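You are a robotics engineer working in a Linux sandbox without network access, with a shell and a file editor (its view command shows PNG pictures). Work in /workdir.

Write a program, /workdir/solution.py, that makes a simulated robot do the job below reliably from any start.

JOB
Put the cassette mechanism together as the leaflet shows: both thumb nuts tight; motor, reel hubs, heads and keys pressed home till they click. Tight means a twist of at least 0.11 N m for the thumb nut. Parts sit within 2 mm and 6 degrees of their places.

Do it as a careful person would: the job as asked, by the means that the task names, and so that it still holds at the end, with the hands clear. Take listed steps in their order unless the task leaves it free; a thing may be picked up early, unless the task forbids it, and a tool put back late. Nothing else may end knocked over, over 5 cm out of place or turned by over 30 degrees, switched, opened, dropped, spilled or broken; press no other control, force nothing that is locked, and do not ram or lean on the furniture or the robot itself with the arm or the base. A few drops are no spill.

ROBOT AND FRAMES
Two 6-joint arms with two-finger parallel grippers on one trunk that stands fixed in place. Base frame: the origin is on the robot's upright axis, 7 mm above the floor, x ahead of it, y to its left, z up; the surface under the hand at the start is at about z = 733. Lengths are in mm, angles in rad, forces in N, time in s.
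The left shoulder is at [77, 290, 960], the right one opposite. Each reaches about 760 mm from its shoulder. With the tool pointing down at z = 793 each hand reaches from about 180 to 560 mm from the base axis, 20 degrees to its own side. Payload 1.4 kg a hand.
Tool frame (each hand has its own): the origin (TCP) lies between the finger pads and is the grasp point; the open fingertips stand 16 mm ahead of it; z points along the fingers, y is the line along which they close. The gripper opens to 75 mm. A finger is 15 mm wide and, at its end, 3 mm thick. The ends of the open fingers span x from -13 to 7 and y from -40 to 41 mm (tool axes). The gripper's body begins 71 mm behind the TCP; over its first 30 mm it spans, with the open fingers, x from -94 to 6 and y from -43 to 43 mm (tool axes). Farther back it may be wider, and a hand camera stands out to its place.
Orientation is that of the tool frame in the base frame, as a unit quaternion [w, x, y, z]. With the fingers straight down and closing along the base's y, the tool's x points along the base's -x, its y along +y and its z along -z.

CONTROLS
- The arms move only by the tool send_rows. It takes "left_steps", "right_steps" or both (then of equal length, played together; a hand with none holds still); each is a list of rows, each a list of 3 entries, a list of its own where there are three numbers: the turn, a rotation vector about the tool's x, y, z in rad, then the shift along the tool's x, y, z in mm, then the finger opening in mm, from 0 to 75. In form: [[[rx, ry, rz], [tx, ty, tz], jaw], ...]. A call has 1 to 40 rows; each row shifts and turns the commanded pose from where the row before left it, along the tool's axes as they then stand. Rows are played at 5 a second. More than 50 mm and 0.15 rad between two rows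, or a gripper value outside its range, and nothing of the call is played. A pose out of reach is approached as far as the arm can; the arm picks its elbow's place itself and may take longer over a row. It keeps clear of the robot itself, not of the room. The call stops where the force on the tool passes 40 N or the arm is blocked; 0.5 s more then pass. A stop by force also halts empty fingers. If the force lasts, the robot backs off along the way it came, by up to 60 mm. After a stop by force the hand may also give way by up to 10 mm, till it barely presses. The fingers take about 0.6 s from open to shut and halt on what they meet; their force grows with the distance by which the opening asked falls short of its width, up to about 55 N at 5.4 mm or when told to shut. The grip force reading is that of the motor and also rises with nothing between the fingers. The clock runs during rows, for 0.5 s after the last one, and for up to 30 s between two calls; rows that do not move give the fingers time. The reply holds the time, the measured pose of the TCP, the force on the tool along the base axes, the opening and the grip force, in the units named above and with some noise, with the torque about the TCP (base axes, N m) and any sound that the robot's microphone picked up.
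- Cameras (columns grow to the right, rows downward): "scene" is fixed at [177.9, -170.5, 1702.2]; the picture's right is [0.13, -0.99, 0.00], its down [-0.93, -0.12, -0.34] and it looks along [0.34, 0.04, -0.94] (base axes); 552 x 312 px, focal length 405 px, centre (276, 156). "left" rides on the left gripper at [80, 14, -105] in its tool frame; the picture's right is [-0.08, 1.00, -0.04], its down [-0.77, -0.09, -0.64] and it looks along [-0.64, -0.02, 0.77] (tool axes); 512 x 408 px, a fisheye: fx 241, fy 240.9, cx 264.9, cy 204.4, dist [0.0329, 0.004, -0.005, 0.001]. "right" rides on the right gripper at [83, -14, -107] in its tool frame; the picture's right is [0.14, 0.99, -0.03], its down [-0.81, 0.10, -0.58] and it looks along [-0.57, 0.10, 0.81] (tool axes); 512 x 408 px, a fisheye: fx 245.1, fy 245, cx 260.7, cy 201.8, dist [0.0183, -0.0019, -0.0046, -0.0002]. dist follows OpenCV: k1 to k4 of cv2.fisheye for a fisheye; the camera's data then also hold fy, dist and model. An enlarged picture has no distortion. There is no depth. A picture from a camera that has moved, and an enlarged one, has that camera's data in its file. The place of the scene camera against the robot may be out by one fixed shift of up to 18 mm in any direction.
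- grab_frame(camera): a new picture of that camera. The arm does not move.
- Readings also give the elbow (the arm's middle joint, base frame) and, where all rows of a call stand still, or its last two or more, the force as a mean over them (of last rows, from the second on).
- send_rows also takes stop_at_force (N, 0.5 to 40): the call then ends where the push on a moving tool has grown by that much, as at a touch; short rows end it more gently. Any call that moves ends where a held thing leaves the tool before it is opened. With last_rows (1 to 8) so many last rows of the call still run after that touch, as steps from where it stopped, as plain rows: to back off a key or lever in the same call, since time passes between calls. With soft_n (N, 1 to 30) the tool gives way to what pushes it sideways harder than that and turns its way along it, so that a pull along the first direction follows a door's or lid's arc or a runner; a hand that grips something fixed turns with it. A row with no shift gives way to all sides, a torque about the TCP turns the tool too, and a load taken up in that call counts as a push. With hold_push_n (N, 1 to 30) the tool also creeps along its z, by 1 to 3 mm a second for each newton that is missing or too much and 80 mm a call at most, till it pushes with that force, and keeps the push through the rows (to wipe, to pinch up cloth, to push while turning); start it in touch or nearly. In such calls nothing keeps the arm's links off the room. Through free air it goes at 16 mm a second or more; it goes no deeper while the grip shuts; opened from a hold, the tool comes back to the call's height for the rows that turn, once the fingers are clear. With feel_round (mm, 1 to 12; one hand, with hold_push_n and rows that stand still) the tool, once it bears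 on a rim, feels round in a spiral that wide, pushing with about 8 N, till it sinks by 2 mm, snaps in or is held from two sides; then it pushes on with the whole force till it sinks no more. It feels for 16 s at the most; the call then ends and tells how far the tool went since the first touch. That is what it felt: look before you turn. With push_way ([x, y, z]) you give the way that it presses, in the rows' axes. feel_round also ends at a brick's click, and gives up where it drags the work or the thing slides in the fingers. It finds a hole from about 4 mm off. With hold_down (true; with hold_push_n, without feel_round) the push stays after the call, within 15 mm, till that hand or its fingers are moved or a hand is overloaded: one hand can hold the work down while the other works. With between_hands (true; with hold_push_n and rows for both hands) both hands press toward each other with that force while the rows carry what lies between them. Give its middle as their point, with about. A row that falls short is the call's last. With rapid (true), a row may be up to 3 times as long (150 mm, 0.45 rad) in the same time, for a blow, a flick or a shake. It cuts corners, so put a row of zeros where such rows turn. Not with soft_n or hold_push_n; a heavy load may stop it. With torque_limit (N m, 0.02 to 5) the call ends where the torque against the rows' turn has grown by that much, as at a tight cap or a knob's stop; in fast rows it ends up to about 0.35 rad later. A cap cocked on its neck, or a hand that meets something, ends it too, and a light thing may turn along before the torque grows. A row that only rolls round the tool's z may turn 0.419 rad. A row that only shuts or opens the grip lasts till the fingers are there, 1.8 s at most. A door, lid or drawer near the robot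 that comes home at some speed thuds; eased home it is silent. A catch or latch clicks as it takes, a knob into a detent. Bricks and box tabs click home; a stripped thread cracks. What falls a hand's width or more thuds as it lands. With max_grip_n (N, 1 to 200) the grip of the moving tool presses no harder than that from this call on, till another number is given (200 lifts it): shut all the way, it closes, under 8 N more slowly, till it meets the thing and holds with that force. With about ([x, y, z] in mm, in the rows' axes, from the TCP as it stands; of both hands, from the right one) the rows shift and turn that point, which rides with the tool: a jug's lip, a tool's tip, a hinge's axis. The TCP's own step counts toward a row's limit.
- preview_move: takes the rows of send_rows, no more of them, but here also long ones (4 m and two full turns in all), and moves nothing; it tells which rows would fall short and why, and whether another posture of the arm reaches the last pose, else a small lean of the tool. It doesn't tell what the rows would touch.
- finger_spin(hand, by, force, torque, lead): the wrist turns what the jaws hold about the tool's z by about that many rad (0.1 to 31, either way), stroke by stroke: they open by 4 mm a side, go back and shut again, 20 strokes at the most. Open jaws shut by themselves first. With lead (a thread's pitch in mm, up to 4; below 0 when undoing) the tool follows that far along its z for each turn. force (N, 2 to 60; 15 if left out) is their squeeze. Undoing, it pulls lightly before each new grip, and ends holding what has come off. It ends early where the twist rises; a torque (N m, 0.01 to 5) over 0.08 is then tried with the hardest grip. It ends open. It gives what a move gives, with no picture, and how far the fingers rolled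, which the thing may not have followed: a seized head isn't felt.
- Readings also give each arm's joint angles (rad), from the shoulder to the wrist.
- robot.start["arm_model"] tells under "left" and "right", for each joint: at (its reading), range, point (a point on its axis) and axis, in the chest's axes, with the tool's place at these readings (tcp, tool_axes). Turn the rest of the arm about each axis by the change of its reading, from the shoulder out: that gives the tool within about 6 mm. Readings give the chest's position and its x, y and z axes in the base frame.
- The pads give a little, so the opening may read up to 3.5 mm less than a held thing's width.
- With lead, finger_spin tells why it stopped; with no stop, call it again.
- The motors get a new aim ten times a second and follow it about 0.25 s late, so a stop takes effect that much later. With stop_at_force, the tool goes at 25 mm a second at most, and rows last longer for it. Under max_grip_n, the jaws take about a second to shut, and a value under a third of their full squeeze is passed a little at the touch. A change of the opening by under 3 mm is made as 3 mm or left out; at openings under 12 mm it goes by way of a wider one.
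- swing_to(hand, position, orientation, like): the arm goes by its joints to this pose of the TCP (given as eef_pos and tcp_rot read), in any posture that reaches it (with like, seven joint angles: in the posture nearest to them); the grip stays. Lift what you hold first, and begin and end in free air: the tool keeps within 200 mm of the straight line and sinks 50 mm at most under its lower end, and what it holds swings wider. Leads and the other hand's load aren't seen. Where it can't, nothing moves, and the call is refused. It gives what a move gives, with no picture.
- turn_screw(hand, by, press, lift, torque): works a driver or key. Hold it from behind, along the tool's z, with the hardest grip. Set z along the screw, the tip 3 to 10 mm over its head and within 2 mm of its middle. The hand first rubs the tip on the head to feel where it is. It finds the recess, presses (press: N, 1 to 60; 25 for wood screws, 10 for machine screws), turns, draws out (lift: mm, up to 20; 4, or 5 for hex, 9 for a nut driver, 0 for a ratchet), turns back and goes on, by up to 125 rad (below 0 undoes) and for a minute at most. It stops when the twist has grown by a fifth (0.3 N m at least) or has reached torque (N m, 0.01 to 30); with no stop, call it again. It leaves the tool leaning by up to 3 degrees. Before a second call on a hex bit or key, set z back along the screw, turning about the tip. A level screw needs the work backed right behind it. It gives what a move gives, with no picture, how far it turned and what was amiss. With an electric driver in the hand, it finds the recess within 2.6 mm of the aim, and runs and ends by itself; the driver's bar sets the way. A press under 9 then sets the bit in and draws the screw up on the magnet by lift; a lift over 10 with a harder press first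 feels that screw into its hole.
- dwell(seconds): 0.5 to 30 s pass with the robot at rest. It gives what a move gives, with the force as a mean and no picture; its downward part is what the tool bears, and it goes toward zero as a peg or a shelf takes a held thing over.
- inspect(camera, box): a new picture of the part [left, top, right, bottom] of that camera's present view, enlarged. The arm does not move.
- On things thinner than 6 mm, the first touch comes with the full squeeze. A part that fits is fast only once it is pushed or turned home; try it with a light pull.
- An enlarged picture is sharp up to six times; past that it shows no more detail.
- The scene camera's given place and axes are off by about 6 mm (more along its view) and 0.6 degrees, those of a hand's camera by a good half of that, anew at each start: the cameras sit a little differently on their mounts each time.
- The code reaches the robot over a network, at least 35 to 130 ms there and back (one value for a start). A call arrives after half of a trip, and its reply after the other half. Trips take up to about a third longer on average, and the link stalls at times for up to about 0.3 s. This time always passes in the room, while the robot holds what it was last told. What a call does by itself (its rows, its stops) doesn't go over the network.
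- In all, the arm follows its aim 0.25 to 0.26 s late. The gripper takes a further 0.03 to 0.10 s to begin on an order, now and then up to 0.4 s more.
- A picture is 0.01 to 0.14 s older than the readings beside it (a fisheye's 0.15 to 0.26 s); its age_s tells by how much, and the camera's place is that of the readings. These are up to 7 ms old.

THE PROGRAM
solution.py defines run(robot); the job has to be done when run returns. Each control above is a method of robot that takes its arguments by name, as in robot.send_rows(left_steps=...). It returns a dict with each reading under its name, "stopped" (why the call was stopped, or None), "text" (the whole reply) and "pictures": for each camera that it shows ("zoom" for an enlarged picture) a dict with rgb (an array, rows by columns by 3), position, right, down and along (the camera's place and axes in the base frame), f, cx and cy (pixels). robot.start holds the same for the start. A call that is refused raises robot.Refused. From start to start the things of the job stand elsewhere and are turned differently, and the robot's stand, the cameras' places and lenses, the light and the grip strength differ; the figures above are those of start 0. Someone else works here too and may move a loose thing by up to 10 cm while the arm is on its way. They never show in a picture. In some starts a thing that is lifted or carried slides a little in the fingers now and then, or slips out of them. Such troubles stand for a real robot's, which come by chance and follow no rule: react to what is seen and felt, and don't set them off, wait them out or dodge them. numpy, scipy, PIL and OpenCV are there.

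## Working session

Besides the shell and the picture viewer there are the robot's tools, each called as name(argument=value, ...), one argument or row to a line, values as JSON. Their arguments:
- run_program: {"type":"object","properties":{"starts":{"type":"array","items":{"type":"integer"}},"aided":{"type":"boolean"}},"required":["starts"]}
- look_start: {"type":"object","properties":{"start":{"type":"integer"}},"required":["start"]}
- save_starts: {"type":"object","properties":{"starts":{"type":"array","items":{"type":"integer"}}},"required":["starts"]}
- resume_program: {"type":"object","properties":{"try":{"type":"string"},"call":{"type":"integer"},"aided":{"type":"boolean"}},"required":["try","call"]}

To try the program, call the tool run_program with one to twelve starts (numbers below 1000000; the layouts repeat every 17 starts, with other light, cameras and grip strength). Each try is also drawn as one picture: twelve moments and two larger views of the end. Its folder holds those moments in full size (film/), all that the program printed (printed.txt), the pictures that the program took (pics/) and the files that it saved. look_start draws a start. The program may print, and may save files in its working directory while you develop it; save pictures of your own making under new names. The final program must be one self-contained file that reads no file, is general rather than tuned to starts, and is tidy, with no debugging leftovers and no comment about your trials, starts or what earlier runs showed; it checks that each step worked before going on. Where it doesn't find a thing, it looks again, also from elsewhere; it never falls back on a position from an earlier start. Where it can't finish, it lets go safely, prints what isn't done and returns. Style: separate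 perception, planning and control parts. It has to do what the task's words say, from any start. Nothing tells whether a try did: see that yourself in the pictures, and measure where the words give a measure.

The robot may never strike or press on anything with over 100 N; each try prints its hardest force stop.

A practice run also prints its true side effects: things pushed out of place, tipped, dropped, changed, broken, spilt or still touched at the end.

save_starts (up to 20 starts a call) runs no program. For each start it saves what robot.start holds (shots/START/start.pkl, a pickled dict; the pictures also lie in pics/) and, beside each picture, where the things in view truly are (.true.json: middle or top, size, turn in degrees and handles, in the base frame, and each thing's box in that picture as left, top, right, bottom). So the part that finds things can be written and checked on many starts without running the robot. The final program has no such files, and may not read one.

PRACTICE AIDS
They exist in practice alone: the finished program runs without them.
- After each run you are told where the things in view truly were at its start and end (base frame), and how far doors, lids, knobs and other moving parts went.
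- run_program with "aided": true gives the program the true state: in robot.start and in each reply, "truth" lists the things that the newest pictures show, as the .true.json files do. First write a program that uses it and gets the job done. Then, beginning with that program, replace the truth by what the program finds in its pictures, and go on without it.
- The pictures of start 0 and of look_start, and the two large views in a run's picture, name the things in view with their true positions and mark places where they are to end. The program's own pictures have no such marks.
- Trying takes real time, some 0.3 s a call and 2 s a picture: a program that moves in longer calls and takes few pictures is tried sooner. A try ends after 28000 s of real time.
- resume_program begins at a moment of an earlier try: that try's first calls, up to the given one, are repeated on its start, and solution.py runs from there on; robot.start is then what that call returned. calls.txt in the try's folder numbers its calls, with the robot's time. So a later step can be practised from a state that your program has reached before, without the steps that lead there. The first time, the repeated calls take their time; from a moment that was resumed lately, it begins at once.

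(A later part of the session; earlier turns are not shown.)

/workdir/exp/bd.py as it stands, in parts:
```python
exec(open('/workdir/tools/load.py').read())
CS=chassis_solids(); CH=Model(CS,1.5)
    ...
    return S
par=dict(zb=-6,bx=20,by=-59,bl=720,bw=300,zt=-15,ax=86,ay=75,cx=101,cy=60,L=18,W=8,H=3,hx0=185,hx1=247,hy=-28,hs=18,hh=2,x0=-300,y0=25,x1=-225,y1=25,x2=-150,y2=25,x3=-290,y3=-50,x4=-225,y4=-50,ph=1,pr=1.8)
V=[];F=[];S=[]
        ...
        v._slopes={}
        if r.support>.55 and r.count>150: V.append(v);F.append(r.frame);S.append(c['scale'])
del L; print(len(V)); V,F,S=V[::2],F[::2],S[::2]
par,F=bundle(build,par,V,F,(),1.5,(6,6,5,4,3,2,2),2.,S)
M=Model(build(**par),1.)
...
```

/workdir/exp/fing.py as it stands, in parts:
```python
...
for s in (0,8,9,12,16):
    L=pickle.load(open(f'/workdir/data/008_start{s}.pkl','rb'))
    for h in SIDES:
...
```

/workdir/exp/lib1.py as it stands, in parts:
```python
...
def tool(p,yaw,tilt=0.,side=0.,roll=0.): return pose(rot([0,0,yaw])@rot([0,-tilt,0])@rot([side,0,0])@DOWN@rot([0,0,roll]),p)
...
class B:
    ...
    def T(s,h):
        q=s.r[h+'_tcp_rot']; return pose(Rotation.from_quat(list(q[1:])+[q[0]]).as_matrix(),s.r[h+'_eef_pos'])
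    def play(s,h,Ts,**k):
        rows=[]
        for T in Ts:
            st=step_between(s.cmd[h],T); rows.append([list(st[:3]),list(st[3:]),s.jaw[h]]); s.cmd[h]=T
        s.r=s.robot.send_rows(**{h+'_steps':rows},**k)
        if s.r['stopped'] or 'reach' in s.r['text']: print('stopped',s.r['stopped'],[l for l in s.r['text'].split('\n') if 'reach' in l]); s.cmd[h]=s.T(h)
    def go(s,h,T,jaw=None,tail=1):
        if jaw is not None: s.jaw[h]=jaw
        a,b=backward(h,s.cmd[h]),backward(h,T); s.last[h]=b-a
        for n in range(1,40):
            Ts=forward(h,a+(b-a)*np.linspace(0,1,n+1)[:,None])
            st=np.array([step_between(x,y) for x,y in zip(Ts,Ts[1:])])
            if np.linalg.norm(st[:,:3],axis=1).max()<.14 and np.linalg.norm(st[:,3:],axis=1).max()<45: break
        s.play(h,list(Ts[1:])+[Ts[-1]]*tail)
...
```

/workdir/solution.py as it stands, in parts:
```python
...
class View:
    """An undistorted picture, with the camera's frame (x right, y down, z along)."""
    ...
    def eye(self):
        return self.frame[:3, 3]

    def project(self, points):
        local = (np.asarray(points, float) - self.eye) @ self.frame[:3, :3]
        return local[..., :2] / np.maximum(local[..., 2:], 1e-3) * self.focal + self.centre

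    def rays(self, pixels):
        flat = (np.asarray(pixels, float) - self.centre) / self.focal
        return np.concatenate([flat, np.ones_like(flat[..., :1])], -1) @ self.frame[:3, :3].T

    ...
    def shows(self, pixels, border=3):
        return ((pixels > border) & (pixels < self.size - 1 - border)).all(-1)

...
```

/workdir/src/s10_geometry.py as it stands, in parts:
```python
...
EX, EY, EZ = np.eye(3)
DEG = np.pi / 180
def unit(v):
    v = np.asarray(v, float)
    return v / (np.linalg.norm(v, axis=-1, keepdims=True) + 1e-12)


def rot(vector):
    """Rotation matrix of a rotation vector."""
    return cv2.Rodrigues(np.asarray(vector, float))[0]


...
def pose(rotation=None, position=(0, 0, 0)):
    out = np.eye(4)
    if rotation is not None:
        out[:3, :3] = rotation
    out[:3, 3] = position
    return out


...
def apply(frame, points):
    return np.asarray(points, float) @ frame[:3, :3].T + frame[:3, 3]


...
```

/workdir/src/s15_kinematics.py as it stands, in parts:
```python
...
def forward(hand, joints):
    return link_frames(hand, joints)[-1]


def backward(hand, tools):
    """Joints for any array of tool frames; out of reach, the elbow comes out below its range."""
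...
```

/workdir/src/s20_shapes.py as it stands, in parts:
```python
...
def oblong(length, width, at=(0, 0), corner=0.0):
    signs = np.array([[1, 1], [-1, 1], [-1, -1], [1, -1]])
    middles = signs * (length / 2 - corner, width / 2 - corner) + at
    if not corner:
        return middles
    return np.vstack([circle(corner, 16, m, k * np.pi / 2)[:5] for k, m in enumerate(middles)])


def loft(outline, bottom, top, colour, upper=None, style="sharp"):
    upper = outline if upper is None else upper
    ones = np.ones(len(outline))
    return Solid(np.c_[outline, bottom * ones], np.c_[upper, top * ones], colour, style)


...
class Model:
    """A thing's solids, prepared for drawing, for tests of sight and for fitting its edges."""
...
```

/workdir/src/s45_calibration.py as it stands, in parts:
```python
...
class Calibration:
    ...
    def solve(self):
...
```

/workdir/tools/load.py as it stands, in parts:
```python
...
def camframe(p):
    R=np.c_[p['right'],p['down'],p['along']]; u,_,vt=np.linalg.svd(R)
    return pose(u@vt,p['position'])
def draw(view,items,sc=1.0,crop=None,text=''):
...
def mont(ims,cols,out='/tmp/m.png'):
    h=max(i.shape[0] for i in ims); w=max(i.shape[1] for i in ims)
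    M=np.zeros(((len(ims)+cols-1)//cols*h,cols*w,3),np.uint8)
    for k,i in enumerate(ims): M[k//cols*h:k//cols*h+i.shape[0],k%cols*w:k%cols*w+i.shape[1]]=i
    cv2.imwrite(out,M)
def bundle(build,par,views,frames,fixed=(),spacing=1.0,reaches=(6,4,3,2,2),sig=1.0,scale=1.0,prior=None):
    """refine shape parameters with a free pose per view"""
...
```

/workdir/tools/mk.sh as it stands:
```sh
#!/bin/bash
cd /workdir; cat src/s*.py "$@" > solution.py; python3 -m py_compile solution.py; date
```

View /tmp/m.png

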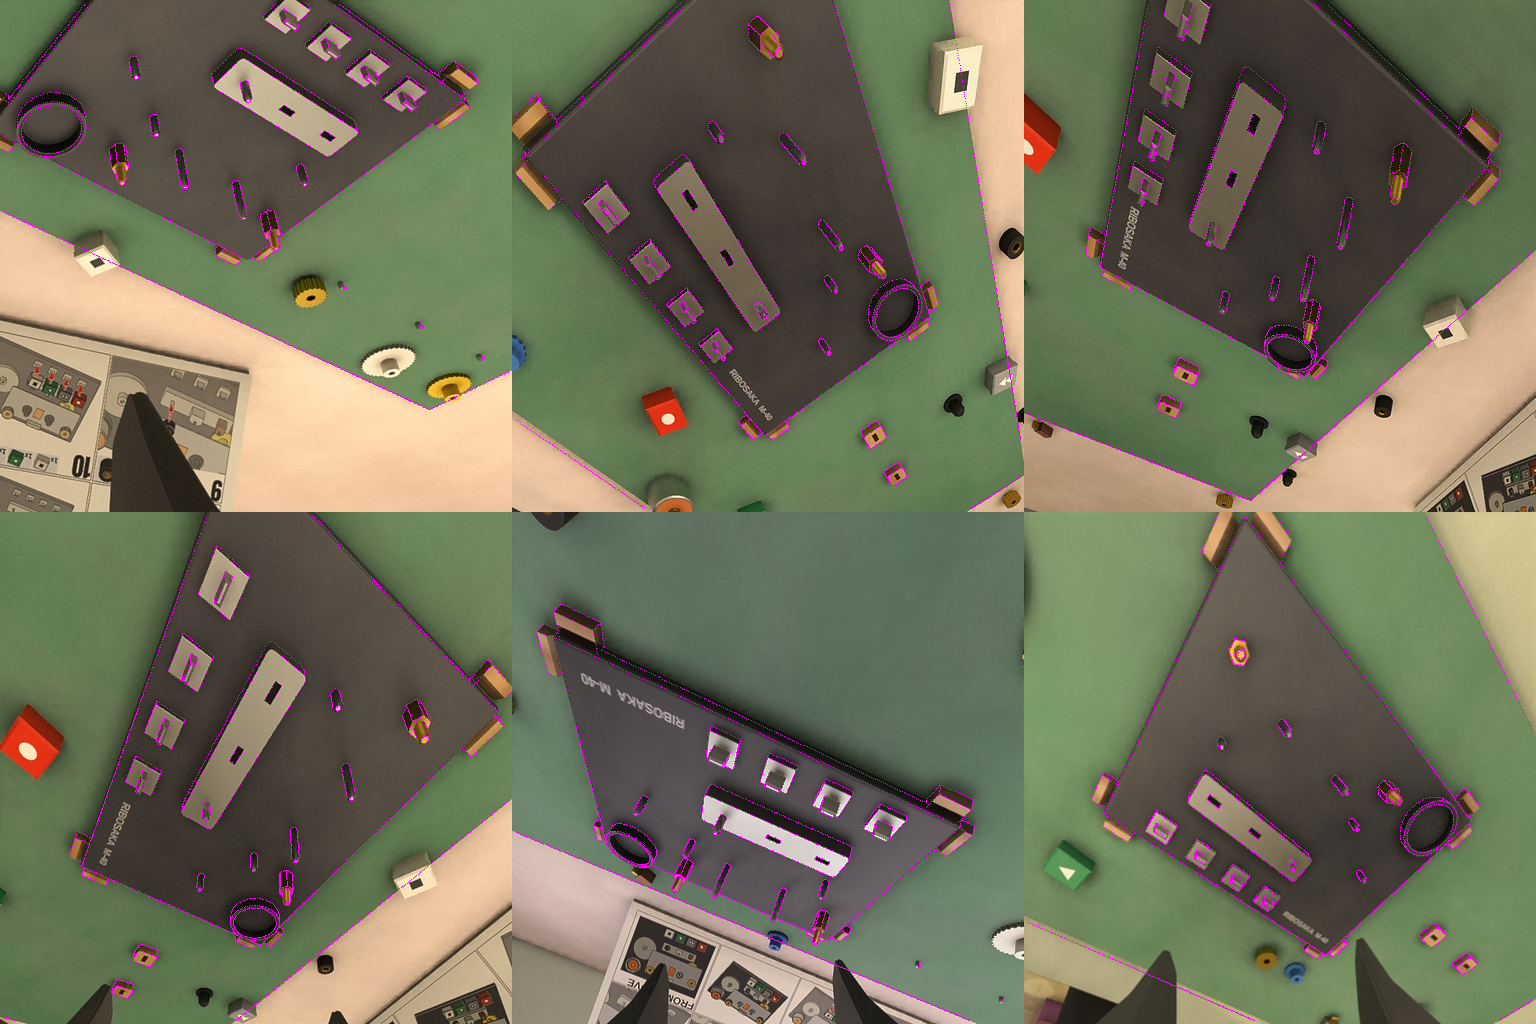

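```bash
cd /workdir && python3 - <<'E'
s=open('exp/bd.py').read()
s=s.replace("par=dict(zb=-6,bx=20,by=-59,bl=720,bw=300,zt=-15,ax=86,ay=75,cx=101,cy=60,L=18,W=8,H=3,hx0=185,hx1=247,hy=-28,hs=18,hh=2,x0=-300,y0=25,x1=-225,y1=25,x2=-150,y2=25,x3=-290,y3=-50,x4=-225,y4=-50,ph=1,pr=1.8)","par=dict(zb=-9,bx=20,by=-59,bl=720,bw=300,zt=-18,ax=86,ay=74.5,cx=100.3,cy=60,L=16,W=8,H=-1.5,hx0=185,hx1=245,hy=-29,hs=16.3,hh=-1,x0=-300,y0=26,x1=-225,y1=26,x2=-150,y2=26,x3=-290,y3=-49,x4=-225,y4=-49,ph=-1,pr=1.8)")
s=s.replace("bundle(build,par,V,F,(),1.5,(6,6,5,4,3,2,2),2.,S)","bundle(build,par,V,F,('pr',),1.5,(4,4,3,3,2,2,1.5),1.,S)").replace("r.count>150","r.count>450").replace("V,F,S=V[::2],F[::2],S[::2]","")
open('exp/bd.py','w').write(s)
E
python3 exp/bd.py; python3 - <<'E'
import pickle,json,glob,numpy as np
for st in (12,6,8):
    L=pickle.load(open(f'/workdir/data/009_start{st}.pkl','rb')); print(st,sorted((t['foot_top_z'][0],t['name'][:4]) for t in L[0]['all']))
E
```

```text
0
zb=-9.00(±1.00), bx=20.00(±1.00), by=-59.00(±1.00), bl=720.00(±1.00), bw=300.00(±1.00), zt=-18.00(±1.00), ax=86.00(±1.00), ay=74.50(±1.00), cx=100.30(±1.00), cy=60.00(±1.00), L=16.00(±1.00), W=8.00(±1.00), H=-1.50(±1.00), hx0=185.00(±1.00), hx1=245.00(±1.00), hy=-29.00(±1.00), hs=16.30(±1.00), hh=-1.00(±1.00), x0=-300.00(±1.00), y0=26.00(±1.00), x1=-225.00(±1.00), y1=26.00(±1.00), x2=-150.00(±1.00), y2=26.00(±1.00), x3=-290.00(±1.00), y3=-49.00(±1.00), x4=-225.00(±1.00), y4=-49.00(±1.00), ph=-1.00(±1.00)
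12 [(743.0, 'eras'), (743.0, 'pinc'), (743.0, 'play'), (743.0, 'reel'), (743.0, 'reel'), (743.0, 'thum'), (751.0, 'cam '), (751.0, 'driv'), (751.0, 'flyw'), (751.0, 'idle'), (751.0, 'reco'), (751.0, 'reel'), (751.0, 'reel'), (751.0, 'thum'), (751.0, 'wind'), (761.0, 'deck')]
6 [(745.0, 'driv'), (745.0, 'flyw'), (747.0, 'play'), (756.0, 'cam '), (756.0, 'eras'), (756.0, 'idle'), (756.0, 'pinc'), (756.0, 'play'), (756.0, 'reco'), (756.0, 'reel'), (756.0, 'reel'), (756.0, 'reel'), (756.0, 'reel'), (756.0, 'thum'), (756.0, 'thum'), (756.0, 'wind'), (765.0, 'deck')]
8 [(737.0, 'driv'), (739.0, 'reel'), (748.0, 'cam '), (748.0, 'eras'), (748.0, 'flyw'), (748.0, 'idle'), (748.0, 'pinc'), (748.0, 'play'), (748.0, 'reco'), (748.0, 'reel'), (748.0, 'reel'), (748.0, 'reel'), (748.0, 'thum'), (748.0, 'thum'), (748.0, 'wind'), (758.0, 'deck')]Traceback (most recent call last):
  File "/workdir/exp/bd.py", line 23, in <module>
    mont([draw(V[k],[(M.scaled(S[k]),F[k])],1.) for k in (0,1,3,8,12,22)],3)
               ~^^^
IndexError: list index out of range
```

```bash
cd /workdir && sed -i "s/r.count>450/r.count>150 and (e['tag']=='tile' or len(V)<200 and np.random.rand()<.45)/" exp/bd.py && python3 exp/bd.py
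```

```text
69
zb=-7.91, bx=19.49(±0.09), by=-57.19, bl=713.44(±0.18), bw=301.49, zt=-21.88(±0.14), ax=85.85, ay=74.55(±0.07), cx=100.26(±0.07), cy=60.05, L=16.33, W=8.54(±0.14), H=-1.94, hx0=184.57, hx1=244.21(±0.07), hy=-29.95, hs=16.30, hh=-1.04, x0=-298.57(±0.64), y0=25.75(±0.31), x1=-229.12(±0.20), y1=29.82(±0.12), x2=-149.56(±0.14), y2=28.24(±0.17), x3=-288.55(±0.75), y3=-48.75(±0.31), x4=-223.48(±0.47), y4=-49.07(±0.23), ph=-3.36(±0.16)
```

```bash
cd /workdir && python3 - <<'E'
exec(open('/workdir/tools/load.py').read())
ims=[]
for s in (12,9):
    L=pickle.load(open(f'/workdir/data/008_start{s}.pkl','rb'))
    print([(i,e['hand'][0],e['tag']) for i,e in enumerate(L) if e['tag'] in('leaf','wide','board')])
    for i,e in enumerate(L):
        if e['tag'] in('leaf','wide') and e['hand']!='scene':
            im=e['pic']['rgb'][...,::-1].copy(); cv2.putText(im,str(i),(3,12),0,.5,(0,255,255)); ims.append(im)
mont(ims[:8],4)
E
```

```text
[(0, 'l', 'wide'), (1, 'r', 'wide'), (2, 's', 'wide'), (4, 's', 'board'), (5, 's', 'leaf'), (6, 'l', 'board'), (8, 'l', 'leaf'), (40, 'r', 'board'), (42, 'r', 'leaf')]
[(0, 'l', 'wide'), (1, 'r', 'wide'), (2, 's', 'wide'), (4, 's', 'board'), (5, 's', 'leaf'), (6, 'l', 'board'), (8, 'l', 'leaf'), (40, 'r', 'board'), (42, 'r', 'leaf')]
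```

View /tmp/m.png

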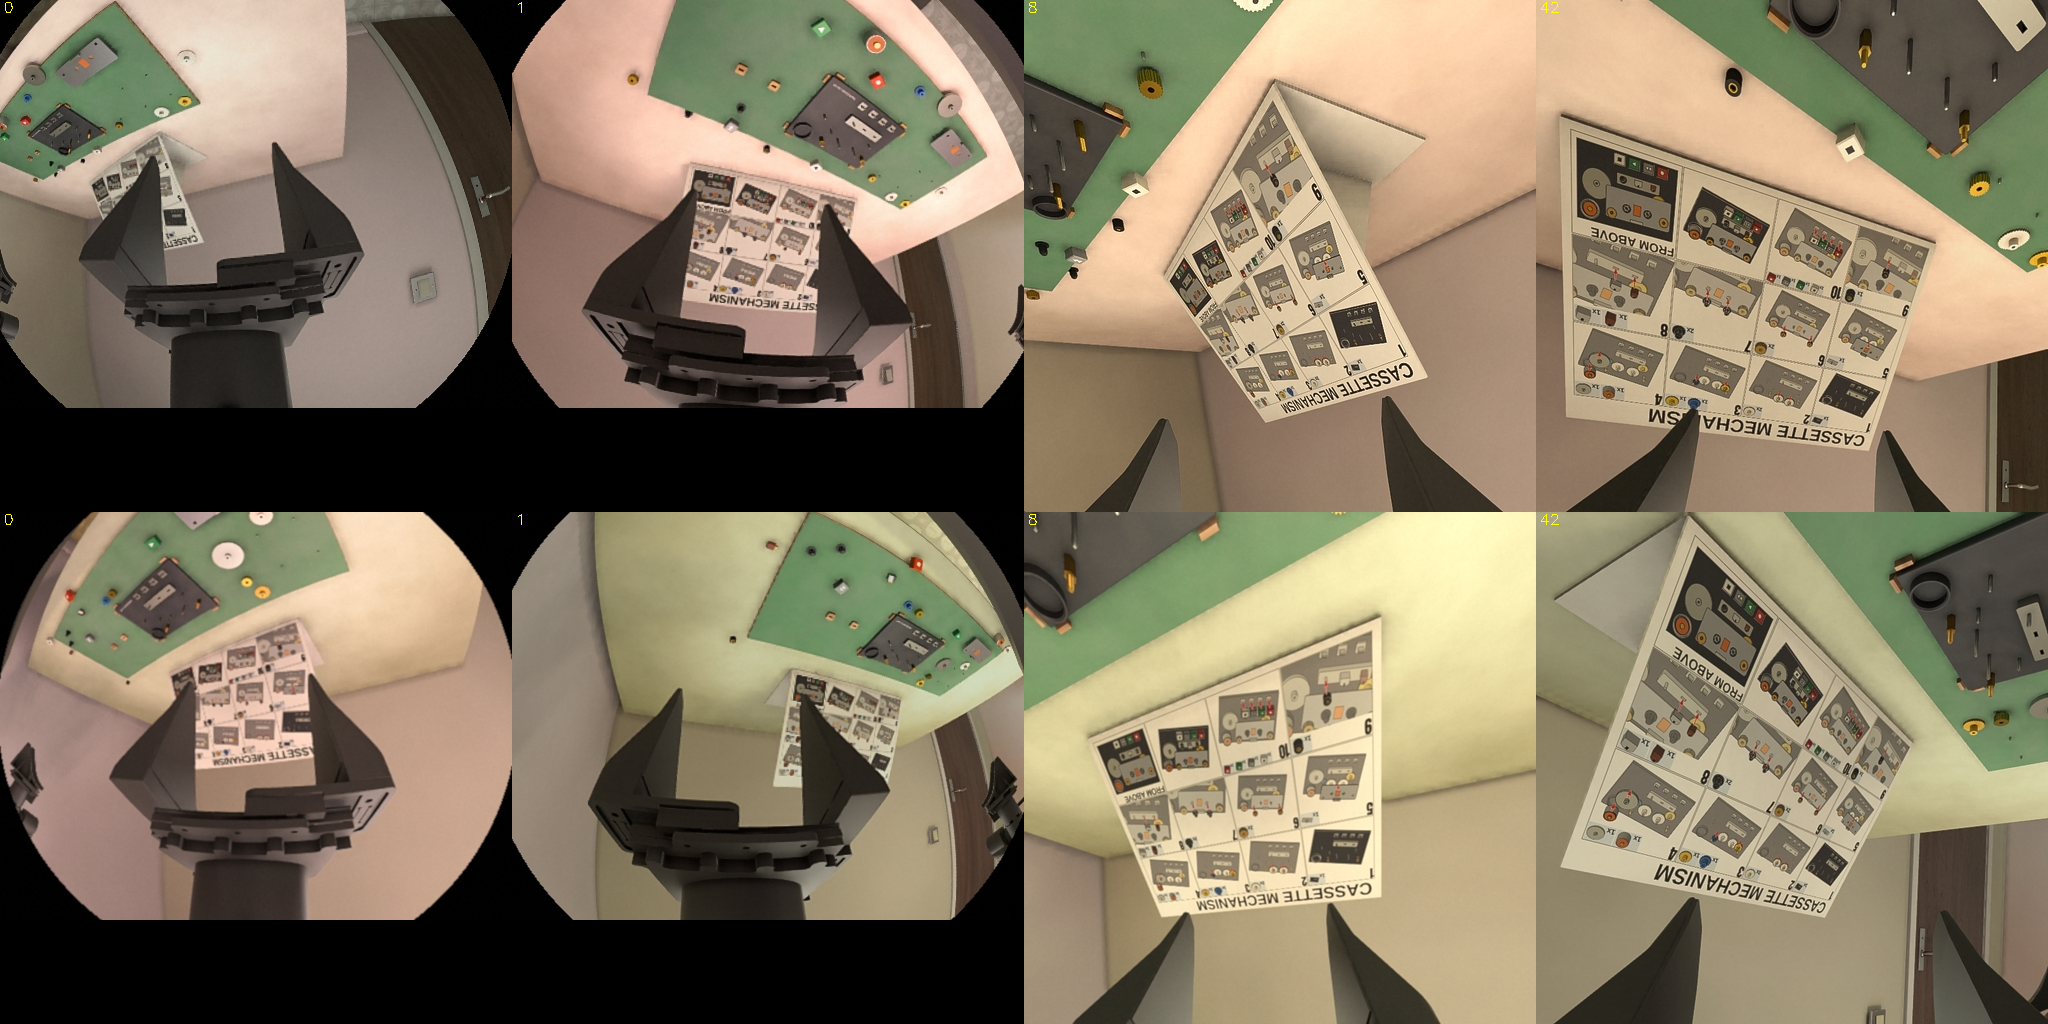

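```bash
cd /workdir && python3 - <<'E'
exec(open('/workdir/tools/load.py').read())
ims=[]
C={12:([(249,84),(141,273),(403,378),(242,422)],[(399,242),(25,117),(333,450),(31,417)]),9:([(357,105),(63,223),(357,385),(138,405)],[(378,230),(152,4),(289,405),(25,355)])}
for s in (12,9):
    L=pickle.load(open(f'/workdir/data/008_start{s}.pkl','rb')); c=L[0]['cal']
    V=[View(L[i]['pic'],L[i]['frame']) for i in (8,42)]
    def fr(x): return c['chassis']@pose(rot(x[3]*EZ)@rot(x[4]*EX),x[:3])
    def res(x):
        P=apply(fr(x),np.array([[-.5,0,0],[.5,0,0],[-.5,1,0],[.5,1,0]])*[x[5],x[6],0])
        return np.concatenate([(v.project(P)-u).ravel() for v,u in zip(V,C[s])])
    r=least_squares(res,[0,150,-17,0,1.1,340,270]); x=r.x; print(s,c['scale'],x[:3],x[3:5]/DEG,x[5:],np.abs(r.fun).max())
    X,Y=np.meshgrid(np.arange(-.52,.52,1/860)*x[5],np.arange(x[6]/x[5]+.02,-.02,-1/860)*x[5]); v=V[1 if s==12 else 0]
    u=v.project(apply(fr(x),np.stack([X,Y,X*0],-1))).astype(np.float32); ims.append(cv2.remap(v.rgb[...,::-1],u[...,0],u[...,1],cv2.INTER_CUBIC)); print(X.shape)
mont(ims,2)
E
grep -l -i "leaflet\|card" shots/*/pics/*.true.json | head -3; python3 - <<'E'
import json,glob
n={}
for f in glob.glob('/workdir/shots/*/pics/*.true.json'):
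    d=json.load(open(f))
    for t in (d if isinstance(d,list) else d.get('things',[])): n[t['name']]=n.get(t['name'],0)+1
print(n)
E
```

```text
12 0.9273152256691494 [ 27.83 177.91 -18.55] [13.49 60.19] [416.57 301.15] 3.7254170908830133
(657, 895)
9 0.9453011119703122 [ 13.47 160.35 -17.84] [-0.38 60.41] [411.05 298.36] 5.992026382695684
(659, 895)
{'flywheel': 111, 'idler gear': 111, 'cam gear': 111, 'reel gear': 222, 'deck plate': 111, 'pinch roller': 102, 'drive motor': 111, 'thumb nut': 219, 'reel hub': 198, 'play head': 111, 'erase head': 99, 'record key cap': 111, 'wind key cap': 90, 'play key cap': 60, 'stop key cap': 6, 'cassette parts board': 3}
```

View /tmp/m.png

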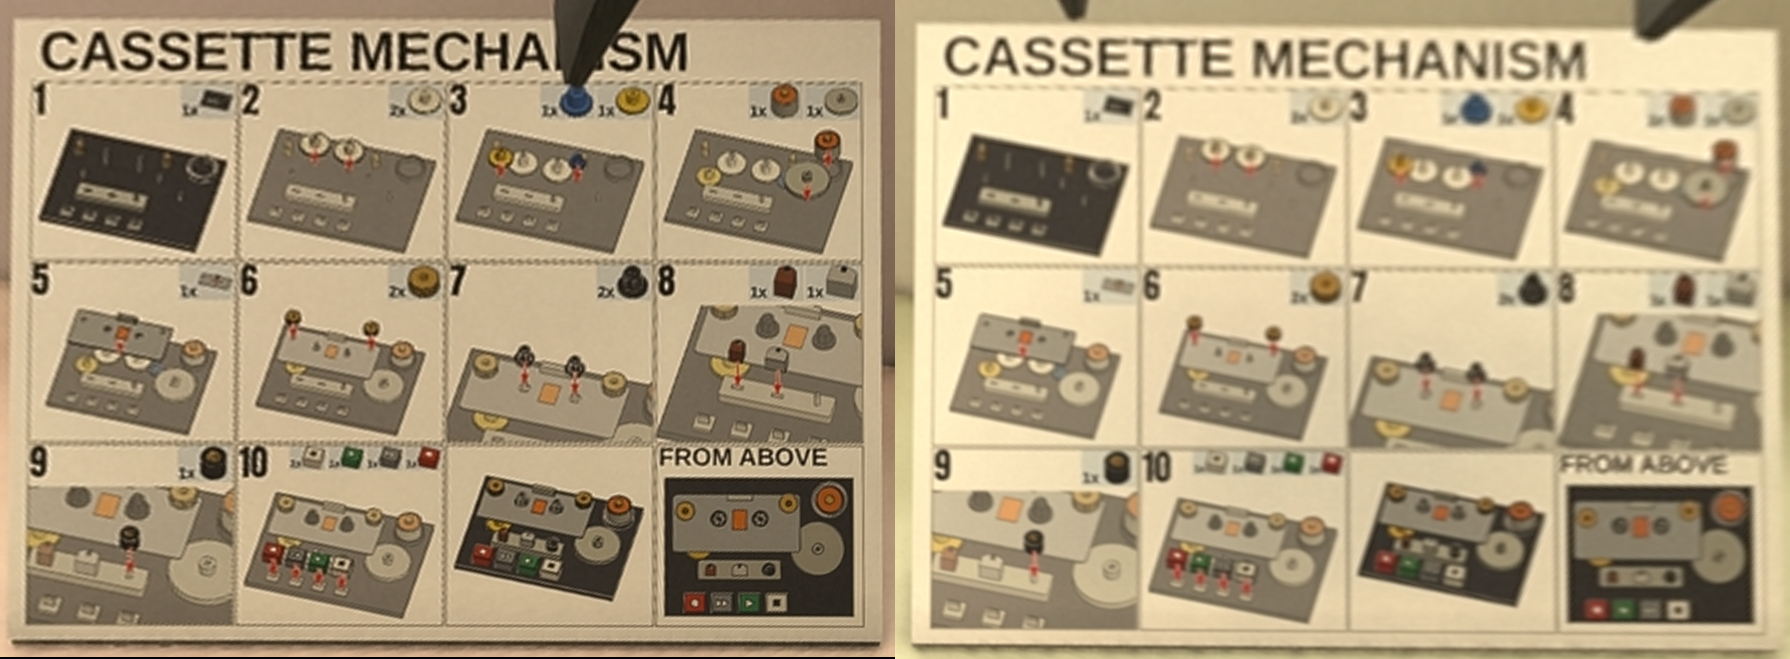

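```bash
cd /workdir && python3 - <<'E'
exec(open('/workdir/tools/load.py').read())
ims=[]
box=Model([loft(oblong(200,760,(60,0)),900,920,'k')],3)
for s in range(37):
    S=pickle.load(open(f'shots/{s}/start.pkl','rb')); p=S['pictures']['scene']; v=View(p,camframe(p))
    n=v.shows(v.project(box.points)).mean()
    ims.append((n,draw(v,[(box,np.eye(4))],1.7,text=f"{s} {np.round(p['position'])}")))
ims.sort(key=lambda a:-a[0]); mont([i for _,i in ims[:6]],2)
E
```

```text
(no output)
```

View /tmp/m.png

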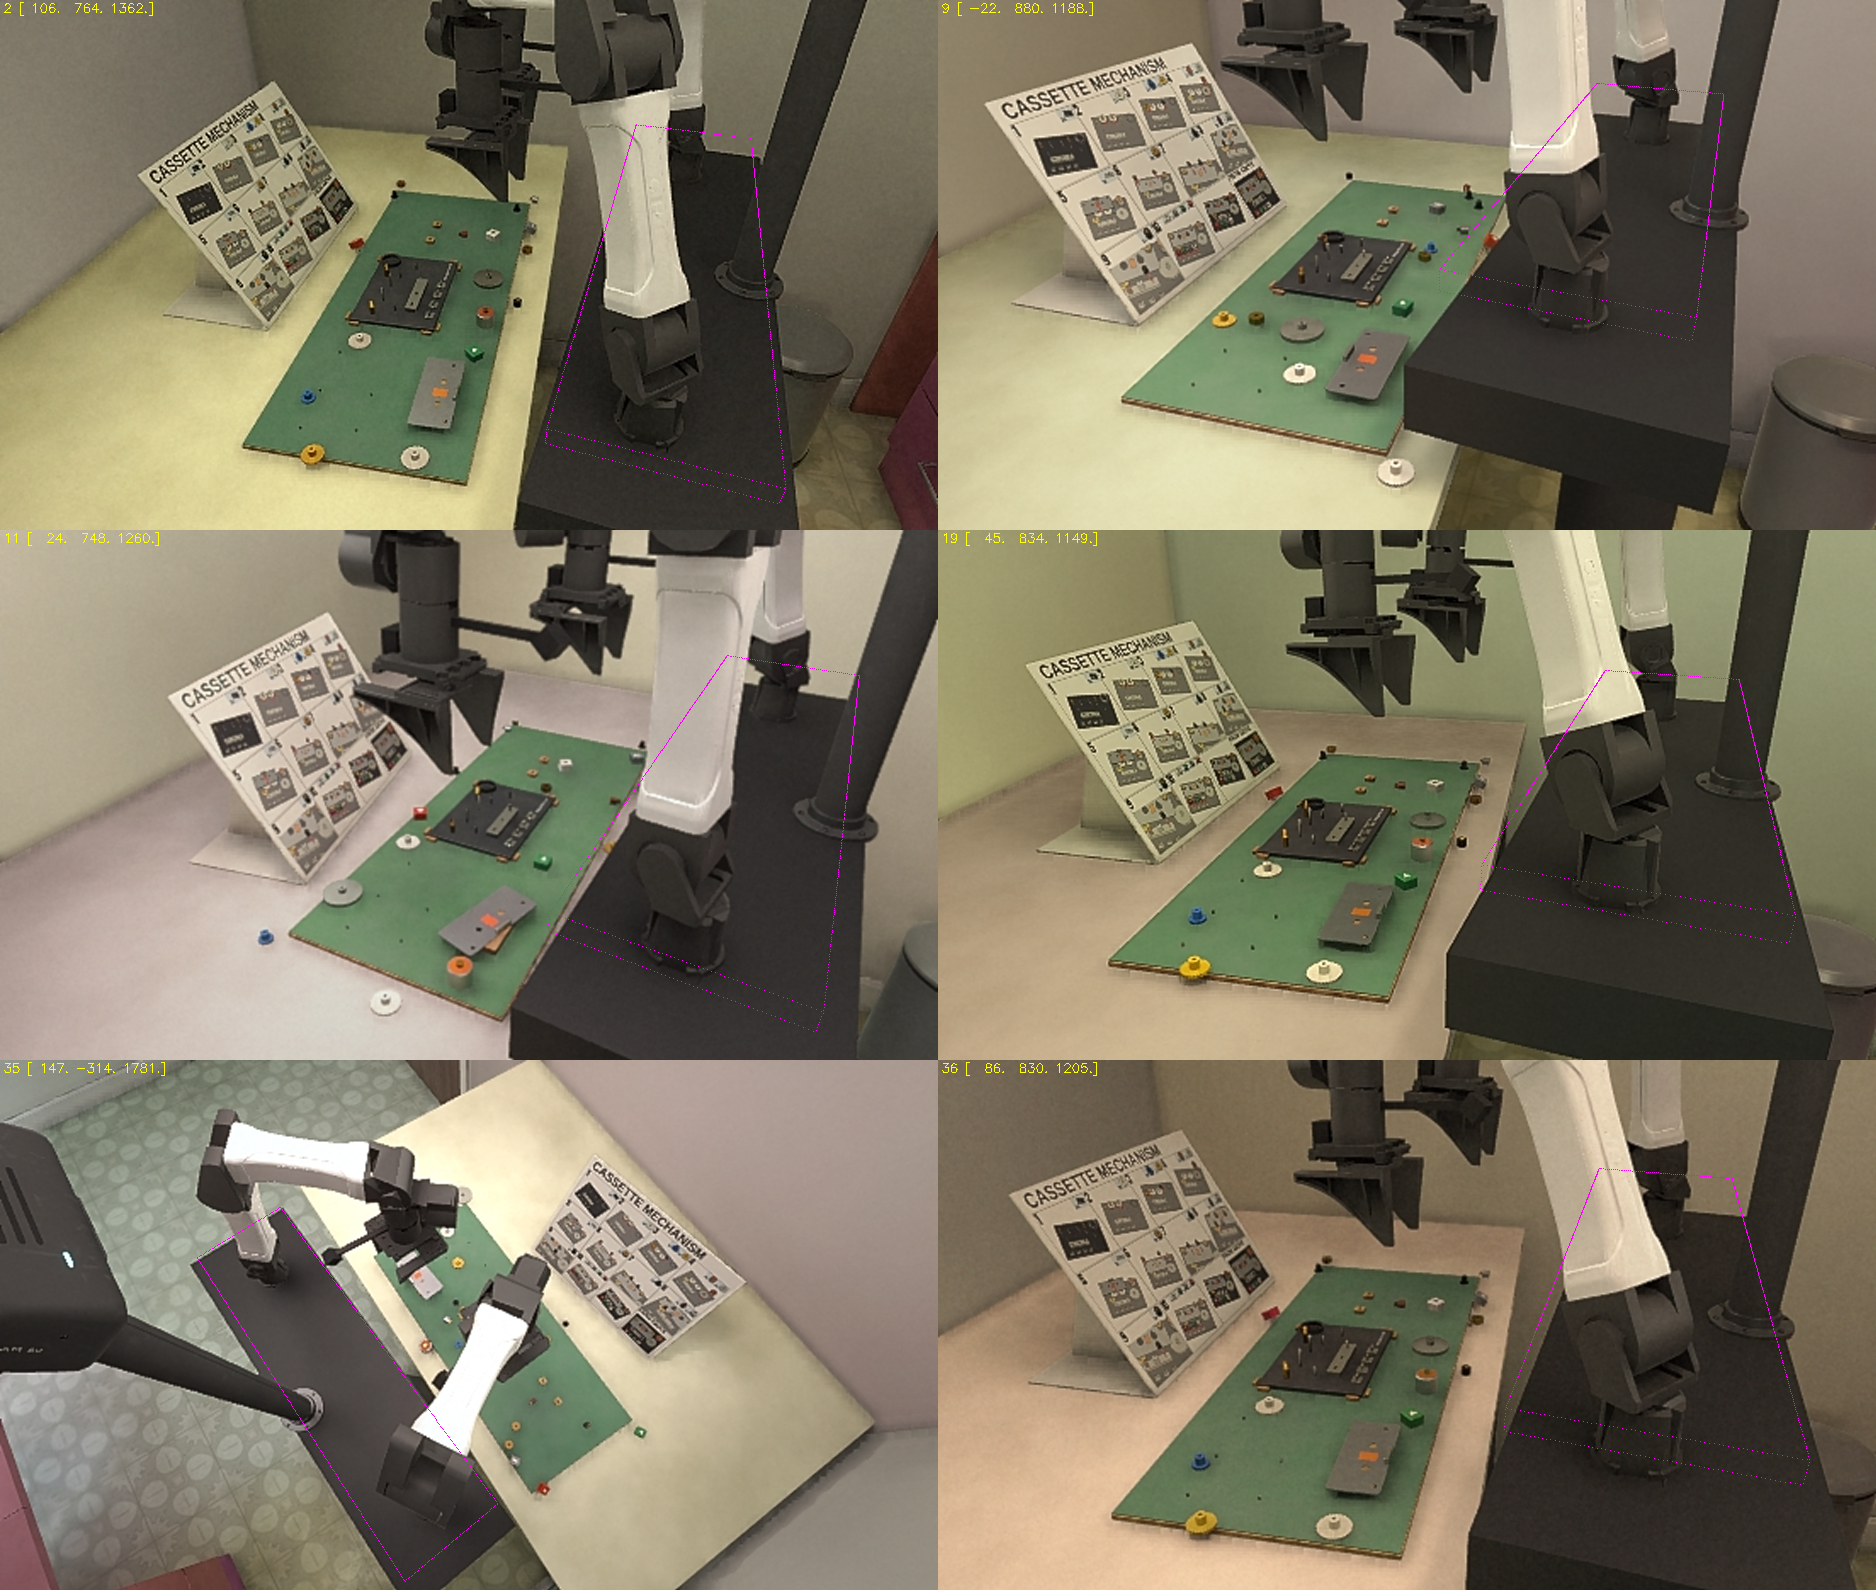

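```bash
cd /workdir && python3 - <<'E'
exec(open('/workdir/tools/load.py').read())
def tri(obs):
    A=np.zeros((3,3)); b=np.zeros(3)
    for s,u in obs:
        p=pickle.load(open(f'shots/{s}/start.pkl','rb'))['pictures']['scene']; v=View(p,camframe(p)); d=unit(v.rays((np.array(u)+.5)/1.7-.5)); M=np.eye(3)-np.outer(d,d); A+=M; b+=M@v.eye
    return np.linalg.solve(A,b)
print(tri([(9,(1406-938,361)),(19,(1447-938,965-530)),(11,(510,470)),(35,(283,1207-1060))]))
print(tri([(9,(1405-938,428)),(19,(1446-938,1025-530))]))
print(tri([(9,(1730-938,437)),(19,(1833-938,1025-530)),(35,(191,1264-1060))]))
E
```

```text
[168.92 426.31 858.81]
[151.08 477.76 843.86]
[-70.55 418.99 862.12]
```

```bash
cd /workdir && cat > exp/e5.py <<'E'
def run(robot):
    b=B(robot); h='right'; out={}
    b.go('left',tool([330,330,1040.],-0.35,0.45))
    T0=tool([450,-230,800.],0.2,0.3,0,0.4); b.go(h,T0,jaw=0,tail=3); q0=backward(h,T0)
    def P(qs,tag,**k):
        b.play(h,list(forward(h,np.array(qs))),**k)
        out.setdefault(tag,[]).append((qs[-1],backward(h,b.T(h)),b.r[h+'_joint angles'],b.r[h+'_contact_force'],b.r[h+'_wrist_torque'],b.r['time']))
    d=np.array([1,-1,1,-1,1,1])*DEG
    for a in list(np.arange(0,1.01,.1))+list(np.arange(.9,-1.01,-.1))+list(np.arange(-.95,.5,.05)): P([q0+a*d],'steps')
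    for rep in range(6):
        for sg in (1,-1):
            P([q0+sg*a*d for a in (1,2,2,1.5,1,.5,.2,0,0)],'same')
    for n in (1,3,8): P([q0]*n,'creep')
    for rep in range(4):
        P([q0+a*d*(-1)**(k//2+rep) for k,a in enumerate(np.repeat(np.linspace(.6,0,18),2))],'dither')
    for k in range(8):
        P([q0+(a+.03*k)*d for a in (1,1.5,1.5,1,.5,.2,0,0)],'learn')
    z=[t for t in robot.start['truth'] if t['name']=='deck plate'][0]['foot_top_z'][0]-10
    dn=lambda z: backward(h,pose(T0[:3,:3],[450,-230,z]))
    print(robot.preview_move(right_steps=[[[0,0,0],list(T0[:3,:3].T@[-20,8,0]),0]]*16)['text'])
    for zz in np.arange(798,z-50,-3):
        P([dn(zz)]*2,'press')
        if b.r[h+'_contact_force'][2]>25: break
    for zz in np.arange(zz,800,5): P([dn(zz)]*2,'press')
    print(b.r['text'])
    pickle.dump(out,open('log.pkl','wb'))
E
tools/mk.sh exp/lib1.py exp/e5.py
```

```text
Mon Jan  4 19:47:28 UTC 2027
```

run_program(
  starts=[8,9,0],
  aided=true,
)

```text
start 8: the program ran to its end; ended at 171 s after 130 calls; force stops 0; side effects: none; picture: runs/010_start8/film.png
truly, at the start (base frame, mm): flywheel middle [611.0, -2.0, 755.0], turned -129.0 degrees; idler gear middle [416.0, -450.0, 755.0], turned 130.0 degrees; cam gear middle [600.0, 210.0, 755.0], turned -63.0 degrees; reel gear middle [477.0, 38.0, 755.0], turned -78.0 degrees; reel gear middle [607.0, 139.0, 755.0], turned 150.0 degrees; deck plate middle [424.0, 136.0, 763.0], turned -101.0 degrees; pinch roller middle [338.0, -154.0, 754.0], turned -111.0 degrees; drive motor middle [358.0, 189.0, 758.0], turned 48.0 degrees; thumb nut middle [523.0, 57.0, 754.0], turned 96.0 degrees; reel hub middle [393.0, -105.0, 756.0], turned -71.0 degrees; thumb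 nut middle [418.0, 12.0, 754.0], turned 107.0 degrees; reel hub middle [480.0, -486.0, 747.0], turned 101.0 degrees; play head middle [563.0, -316.0, 754.0], turned 157.0 degrees; erase head middle [401.0, -273.0, 753.0], turned -160.0 degrees; record key cap middle [502.0, -390.0, 755.0], turned -177.0 degrees; wind key cap middle [494.0, -324.0, 755.0], turned -88.0 degrees
truly, at the end (base frame, mm): flywheel middle [611.0, -1.0, 755.0], turned -129.0 degrees; idler gear middle [416.0, -450.0, 755.0], turned 130.0 degrees; cam gear middle [600.0, 210.0, 755.0], turned -63.0 degrees; reel gear middle [477.0, 38.0, 755.0], turned -78.0 degrees; reel gear middle [608.0, 140.0, 755.0], turned 150.0 degrees; deck plate middle [424.0, 136.0, 763.0], turned -101.0 degrees; pinch roller middle [338.0, -154.0, 754.0], turned -111.0 degrees; drive motor middle [358.0, 189.0, 757.0], turned 48.0 degrees; thumb nut middle [523.0, 57.0, 754.0], turned 96.0 degrees; reel hub middle [393.0, -104.0, 756.0], turned -71.0 degrees; thumb nut middle [418.0, 12.0, 754.0], turned 107.0 degrees; reel hub middle [480.0, -486.0, 747.0], turned 101.0 degrees; play head middle [563.0, -316.0, 754.0], turned 157.0 degrees; erase head middle [401.0, -273.0, 753.0], turned -160.0 degrees; record key cap middle [502.0, -390.0, 755.0], turned -177.0 degrees; wind key cap middle [494.0, -324.0, 755.0], turned -88.0 degrees
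right hand would fall short: row 14, 15, 16 (row 14: the arm would meet the robot's body; short by 22.0 mm and 0.0 rad; no clear posture reaches the last pose from here)
time: 170.8
left_eef_pos: [329.0, 330.8, 1041.1]
left_tcp_rot: [0.218, 0.167, 0.961, -0.039]
left_contact_force: [1.1, 0.8, 0.8]
left_wrist_torque: [0.01, 0.04, 0.04]
left_gripper_width: 75.1
left_finger_force: 0.0
left_joint angles: [-0.173, -0.194, 0.0, 1.768, 1.175, 1.354, -0.475]
left_elbow: [30.0, 294.9, 1219.0]
right_eef_pos: [450.4, -230.7, 792.4]
right_tcp_rot: [0.141, 0.097, 0.984, 0.042]
right_contact_force: [0.0, -0.3, -0.8]
right_wrist_torque: [0.0, -0.05, 0.0]
right_gripper_width: 0.0
right_finger_force: 41.8
right_joint angles: [0.133, 0.569, 0.0, 1.871, 0.407, 1.553, 0.332]
right_elbow: [221.2, -278.9, 1182.1]
right joints allow a turn about the tool's z of: [1.745, -2.443]
chest position: [-0.0, 0.1, 960.2]
chest axes: [[1.0, 0.0, 0.0], [0.0, 1.0, 0.0], [0.0, 0.0, 1.0]]

start 9: the program ran to its end; ended at 178 s after 137 calls; force stops 0; side effects: none; picture: runs/010_start9/film.png
truly, at the start (base frame, mm): flywheel middle [365.0, 261.0, 748.0], turned 91.0 degrees; idler gear middle [308.0, -5.0, 748.0], turned -72.0 degrees; cam gear middle [461.0, 278.0, 748.0], turned 144.0 degrees; reel gear middle [174.0, 424.0, 740.0], turned -119.0 degrees; reel gear middle [322.0, 338.0, 748.0], turned -39.0 degrees; deck plate middle [260.0, 298.0, 756.0], turned -83.0 degrees; pinch roller middle [569.0, -256.0, 739.0], turned -100.0 degrees; drive motor middle [184.0, 320.0, 747.0], turned -66.0 degrees; thumb nut middle [305.0, 28.0, 748.0], turned -112.0 degrees; reel hub middle [297.0, -192.0, 749.0], turned 139.0 degrees; thumb nut middle [424.0, 266.0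, 748.0], turned -4.0 degrees; reel hub middle [326.0, -228.0, 749.0], turned -107.0 degrees; play head middle [288.0, -84.0, 748.0], turned -65.0 degrees; erase head middle [348.0, -282.0, 738.0], turned 146.0 degrees; record key cap middle [235.0, -67.0, 745.0], turned 19.0 degrees; play key cap middle [276.0, 173.0, 749.0], turned 87.0 degrees
truly, at the end (base frame, mm): flywheel middle [365.0, 261.0, 748.0], turned 91.0 degrees; idler gear middle [308.0, -5.0, 748.0], turned -72.0 degrees; cam gear middle [461.0, 278.0, 748.0], turned 144.0 degrees; reel gear middle [174.0, 424.0, 740.0], turned -119.0 degrees; reel gear middle [322.0, 338.0, 748.0], turned -39.0 degrees; deck plate middle [260.0, 298.0, 756.0], turned -83.0 degrees; pinch roller middle [569.0, -256.0, 739.0], turned -100.0 degrees; drive motor middle [184.0, 320.0, 747.0], turned -66.0 degrees; thumb nut middle [305.0, 28.0, 748.0], turned -112.0 degrees; reel hub middle [297.0, -192.0, 749.0], turned 139.0 degrees; thumb nut middle [424.0, 266.0, 748.0], turned -4.0 degrees; reel hub middle [326.0, -228.0, 749.0], turned -107.0 degrees; play head middle [288.0, -84.0, 748.0], turned -65.0 degrees; erase head middle [348.0, -282.0, 738.0], turned 146.0 degrees; record key cap middle [236.0, -67.0, 745.0], turned 19.0 degrees; play key cap middle [276.0, 173.0, 749.0], turned 87.0 degrees
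right hand would fall short: row 14, 15, 16 (row 14: the arm would meet the robot's body; short by 22.0 mm and 0.0 rad; no clear posture reaches the last pose from here)
time: 177.7
left_eef_pos: [329.7, 329.8, 1039.7]
left_tcp_rot: [0.216, 0.168, 0.961, -0.037]
left_contact_force: [1.1, -0.5, -0.9]
left_wrist_torque: [-0.01, 0.04, 0.0]
left_gripper_width: 75.0
left_finger_force: 0.0
left_joint angles: [-0.166, -0.192, 0.0, 1.772, 1.171, 1.361, -0.469]
left_elbow: [29.9, 295.0, 1219.2]
right_eef_pos: [450.8, -229.7, 796.6]
right_tcp_rot: [0.139, 0.096, 0.985, 0.047]
right_contact_force: [0.7, -0.4, 0.0]
right_wrist_torque: [0.06, -0.04, -0.01]
right_gripper_width: 0.0
right_finger_force: 42.9
right_joint angles: [0.131, 0.562, 0.0, 1.861, 0.426, 1.543, 0.33]
right_elbow: [219.1, -279.1, 1183.0]
right joints allow a turn about the tool's z of: [1.745, -2.443]
chest position: [0.1, 0.1, 960.1]
chest axes: [[1.0, 0.0, 0.0], [0.0, 1.0, 0.0], [0.0, 0.0, 1.0]]

start 0: the program ran to its end; ended at 177 s after 135 calls; force stops 0; side effects: none; picture: runs/010_start0/film.png
truly, at the start (base frame, mm): flywheel middle [533.0, 22.0, 748.0], turned -99.0 degrees; idler gear middle [393.0, -320.0, 748.0], turned -163.0 degrees; cam gear middle [615.0, 214.0, 748.0], turned -29.0 degrees; reel gear middle [399.0, 223.0, 748.0], turned -168.0 degrees; reel gear middle [608.0, 130.0, 748.0], turned -8.0 degrees; deck plate middle [415.0, 109.0, 755.0], turned 91.0 degrees; pinch roller middle [493.0, -437.0, 747.0], turned -122.0 degrees; drive motor middle [344.0, 61.0, 750.0], turned -54.0 degrees; thumb nut middle [428.0, -25.0, 747.0], turned 99.0 degrees; thumb nut middle [398.0, -389.0, 747.0], turned 2.0 degrees; reel hub middle [473.0, -471.0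, 740.0], turned -107.0 degrees; play head middle [624.0, -77.0, 747.0], turned -178.0 degrees; erase head middle [588.0, -223.0, 746.0], turned -142.0 degrees; record key cap middle [387.0, -249.0, 748.0], turned 7.0 degrees; wind key cap middle [502.0, -300.0, 748.0], turned -79.0 degrees; play key cap middle [348.0, -42.0, 740.0], turned 159.0 degrees
truly, at the end (base frame, mm): flywheel middle [534.0, 22.0, 748.0], turned -99.0 degrees; idler gear middle [393.0, -320.0, 748.0], turned -163.0 degrees; cam gear middle [615.0, 214.0, 748.0], turned -29.0 degrees; reel gear middle [400.0, 223.0, 748.0], turned -168.0 degrees; reel gear middle [608.0, 130.0, 748.0], turned -8.0 degrees; deck plate middle [415.0, 109.0, 755.0], turned 91.0 degrees; pinch roller middle [493.0, -437.0, 747.0], turned -122.0 degrees; drive motor middle [344.0, 61.0, 750.0], turned -54.0 degrees; thumb nut middle [428.0, -25.0, 747.0], turned 99.0 degrees; reel hub middle [659.0, -117.0, 739.0], turned -130.0 degrees; thumb nut middle [398.0, -388.0, 747.0], turned 2.0 degrees; reel hub middle [473.0, -471.0, 740.0], turned -107.0 degrees; play head middle [624.0, -77.0, 747.0], turned -178.0 degrees; record key cap middle [387.0, -248.0, 748.0], turned 7.0 degrees; wind key cap middle [503.0, -300.0, 748.0], turned -79.0 degrees; play key cap middle [348.0, -42.0, 740.0], turned 159.0 degrees
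right hand would fall short: row 14, 15, 16 (row 14: the arm would meet the robot's body; short by 22.0 mm and 0.0 rad; no clear posture reaches the last pose from here)
time: 176.9
left_eef_pos: [326.6, 330.2, 1039.3]
left_tcp_rot: [0.215, 0.167, 0.961, -0.035]
left_contact_force: [0.8, 0.2, 0.0]
left_wrist_torque: [0.06, 0.0, 0.02]
left_gripper_width: 75.0
left_finger_force: 0.1
left_joint angles: [-0.168, -0.202, 0.0, 1.778, 1.173, 1.365, -0.471]
left_elbow: [27.0, 294.0, 1219.1]
right_eef_pos: [451.3, -229.1, 792.8]
right_tcp_rot: [0.14, 0.099, 0.984, 0.046]
right_contact_force: [0.0, 0.3, -0.4]
right_wrist_torque: [0.02, -0.05, 0.08]
right_gripper_width: 0.0
right_finger_force: 42.2
right_joint angles: [0.133, 0.571, 0.0, 1.864, 0.412, 1.546, 0.335]
right_elbow: [220.9, -278.0, 1182.0]
right joints allow a turn about the tool's z of: [1.745, -2.443]
chest position: [0.1, 0.2, 960.0]
chest axes: [[1.0, 0.0, 0.0], [0.0, 1.0, 0.0], [0.0, 0.0, 1.0]]
```

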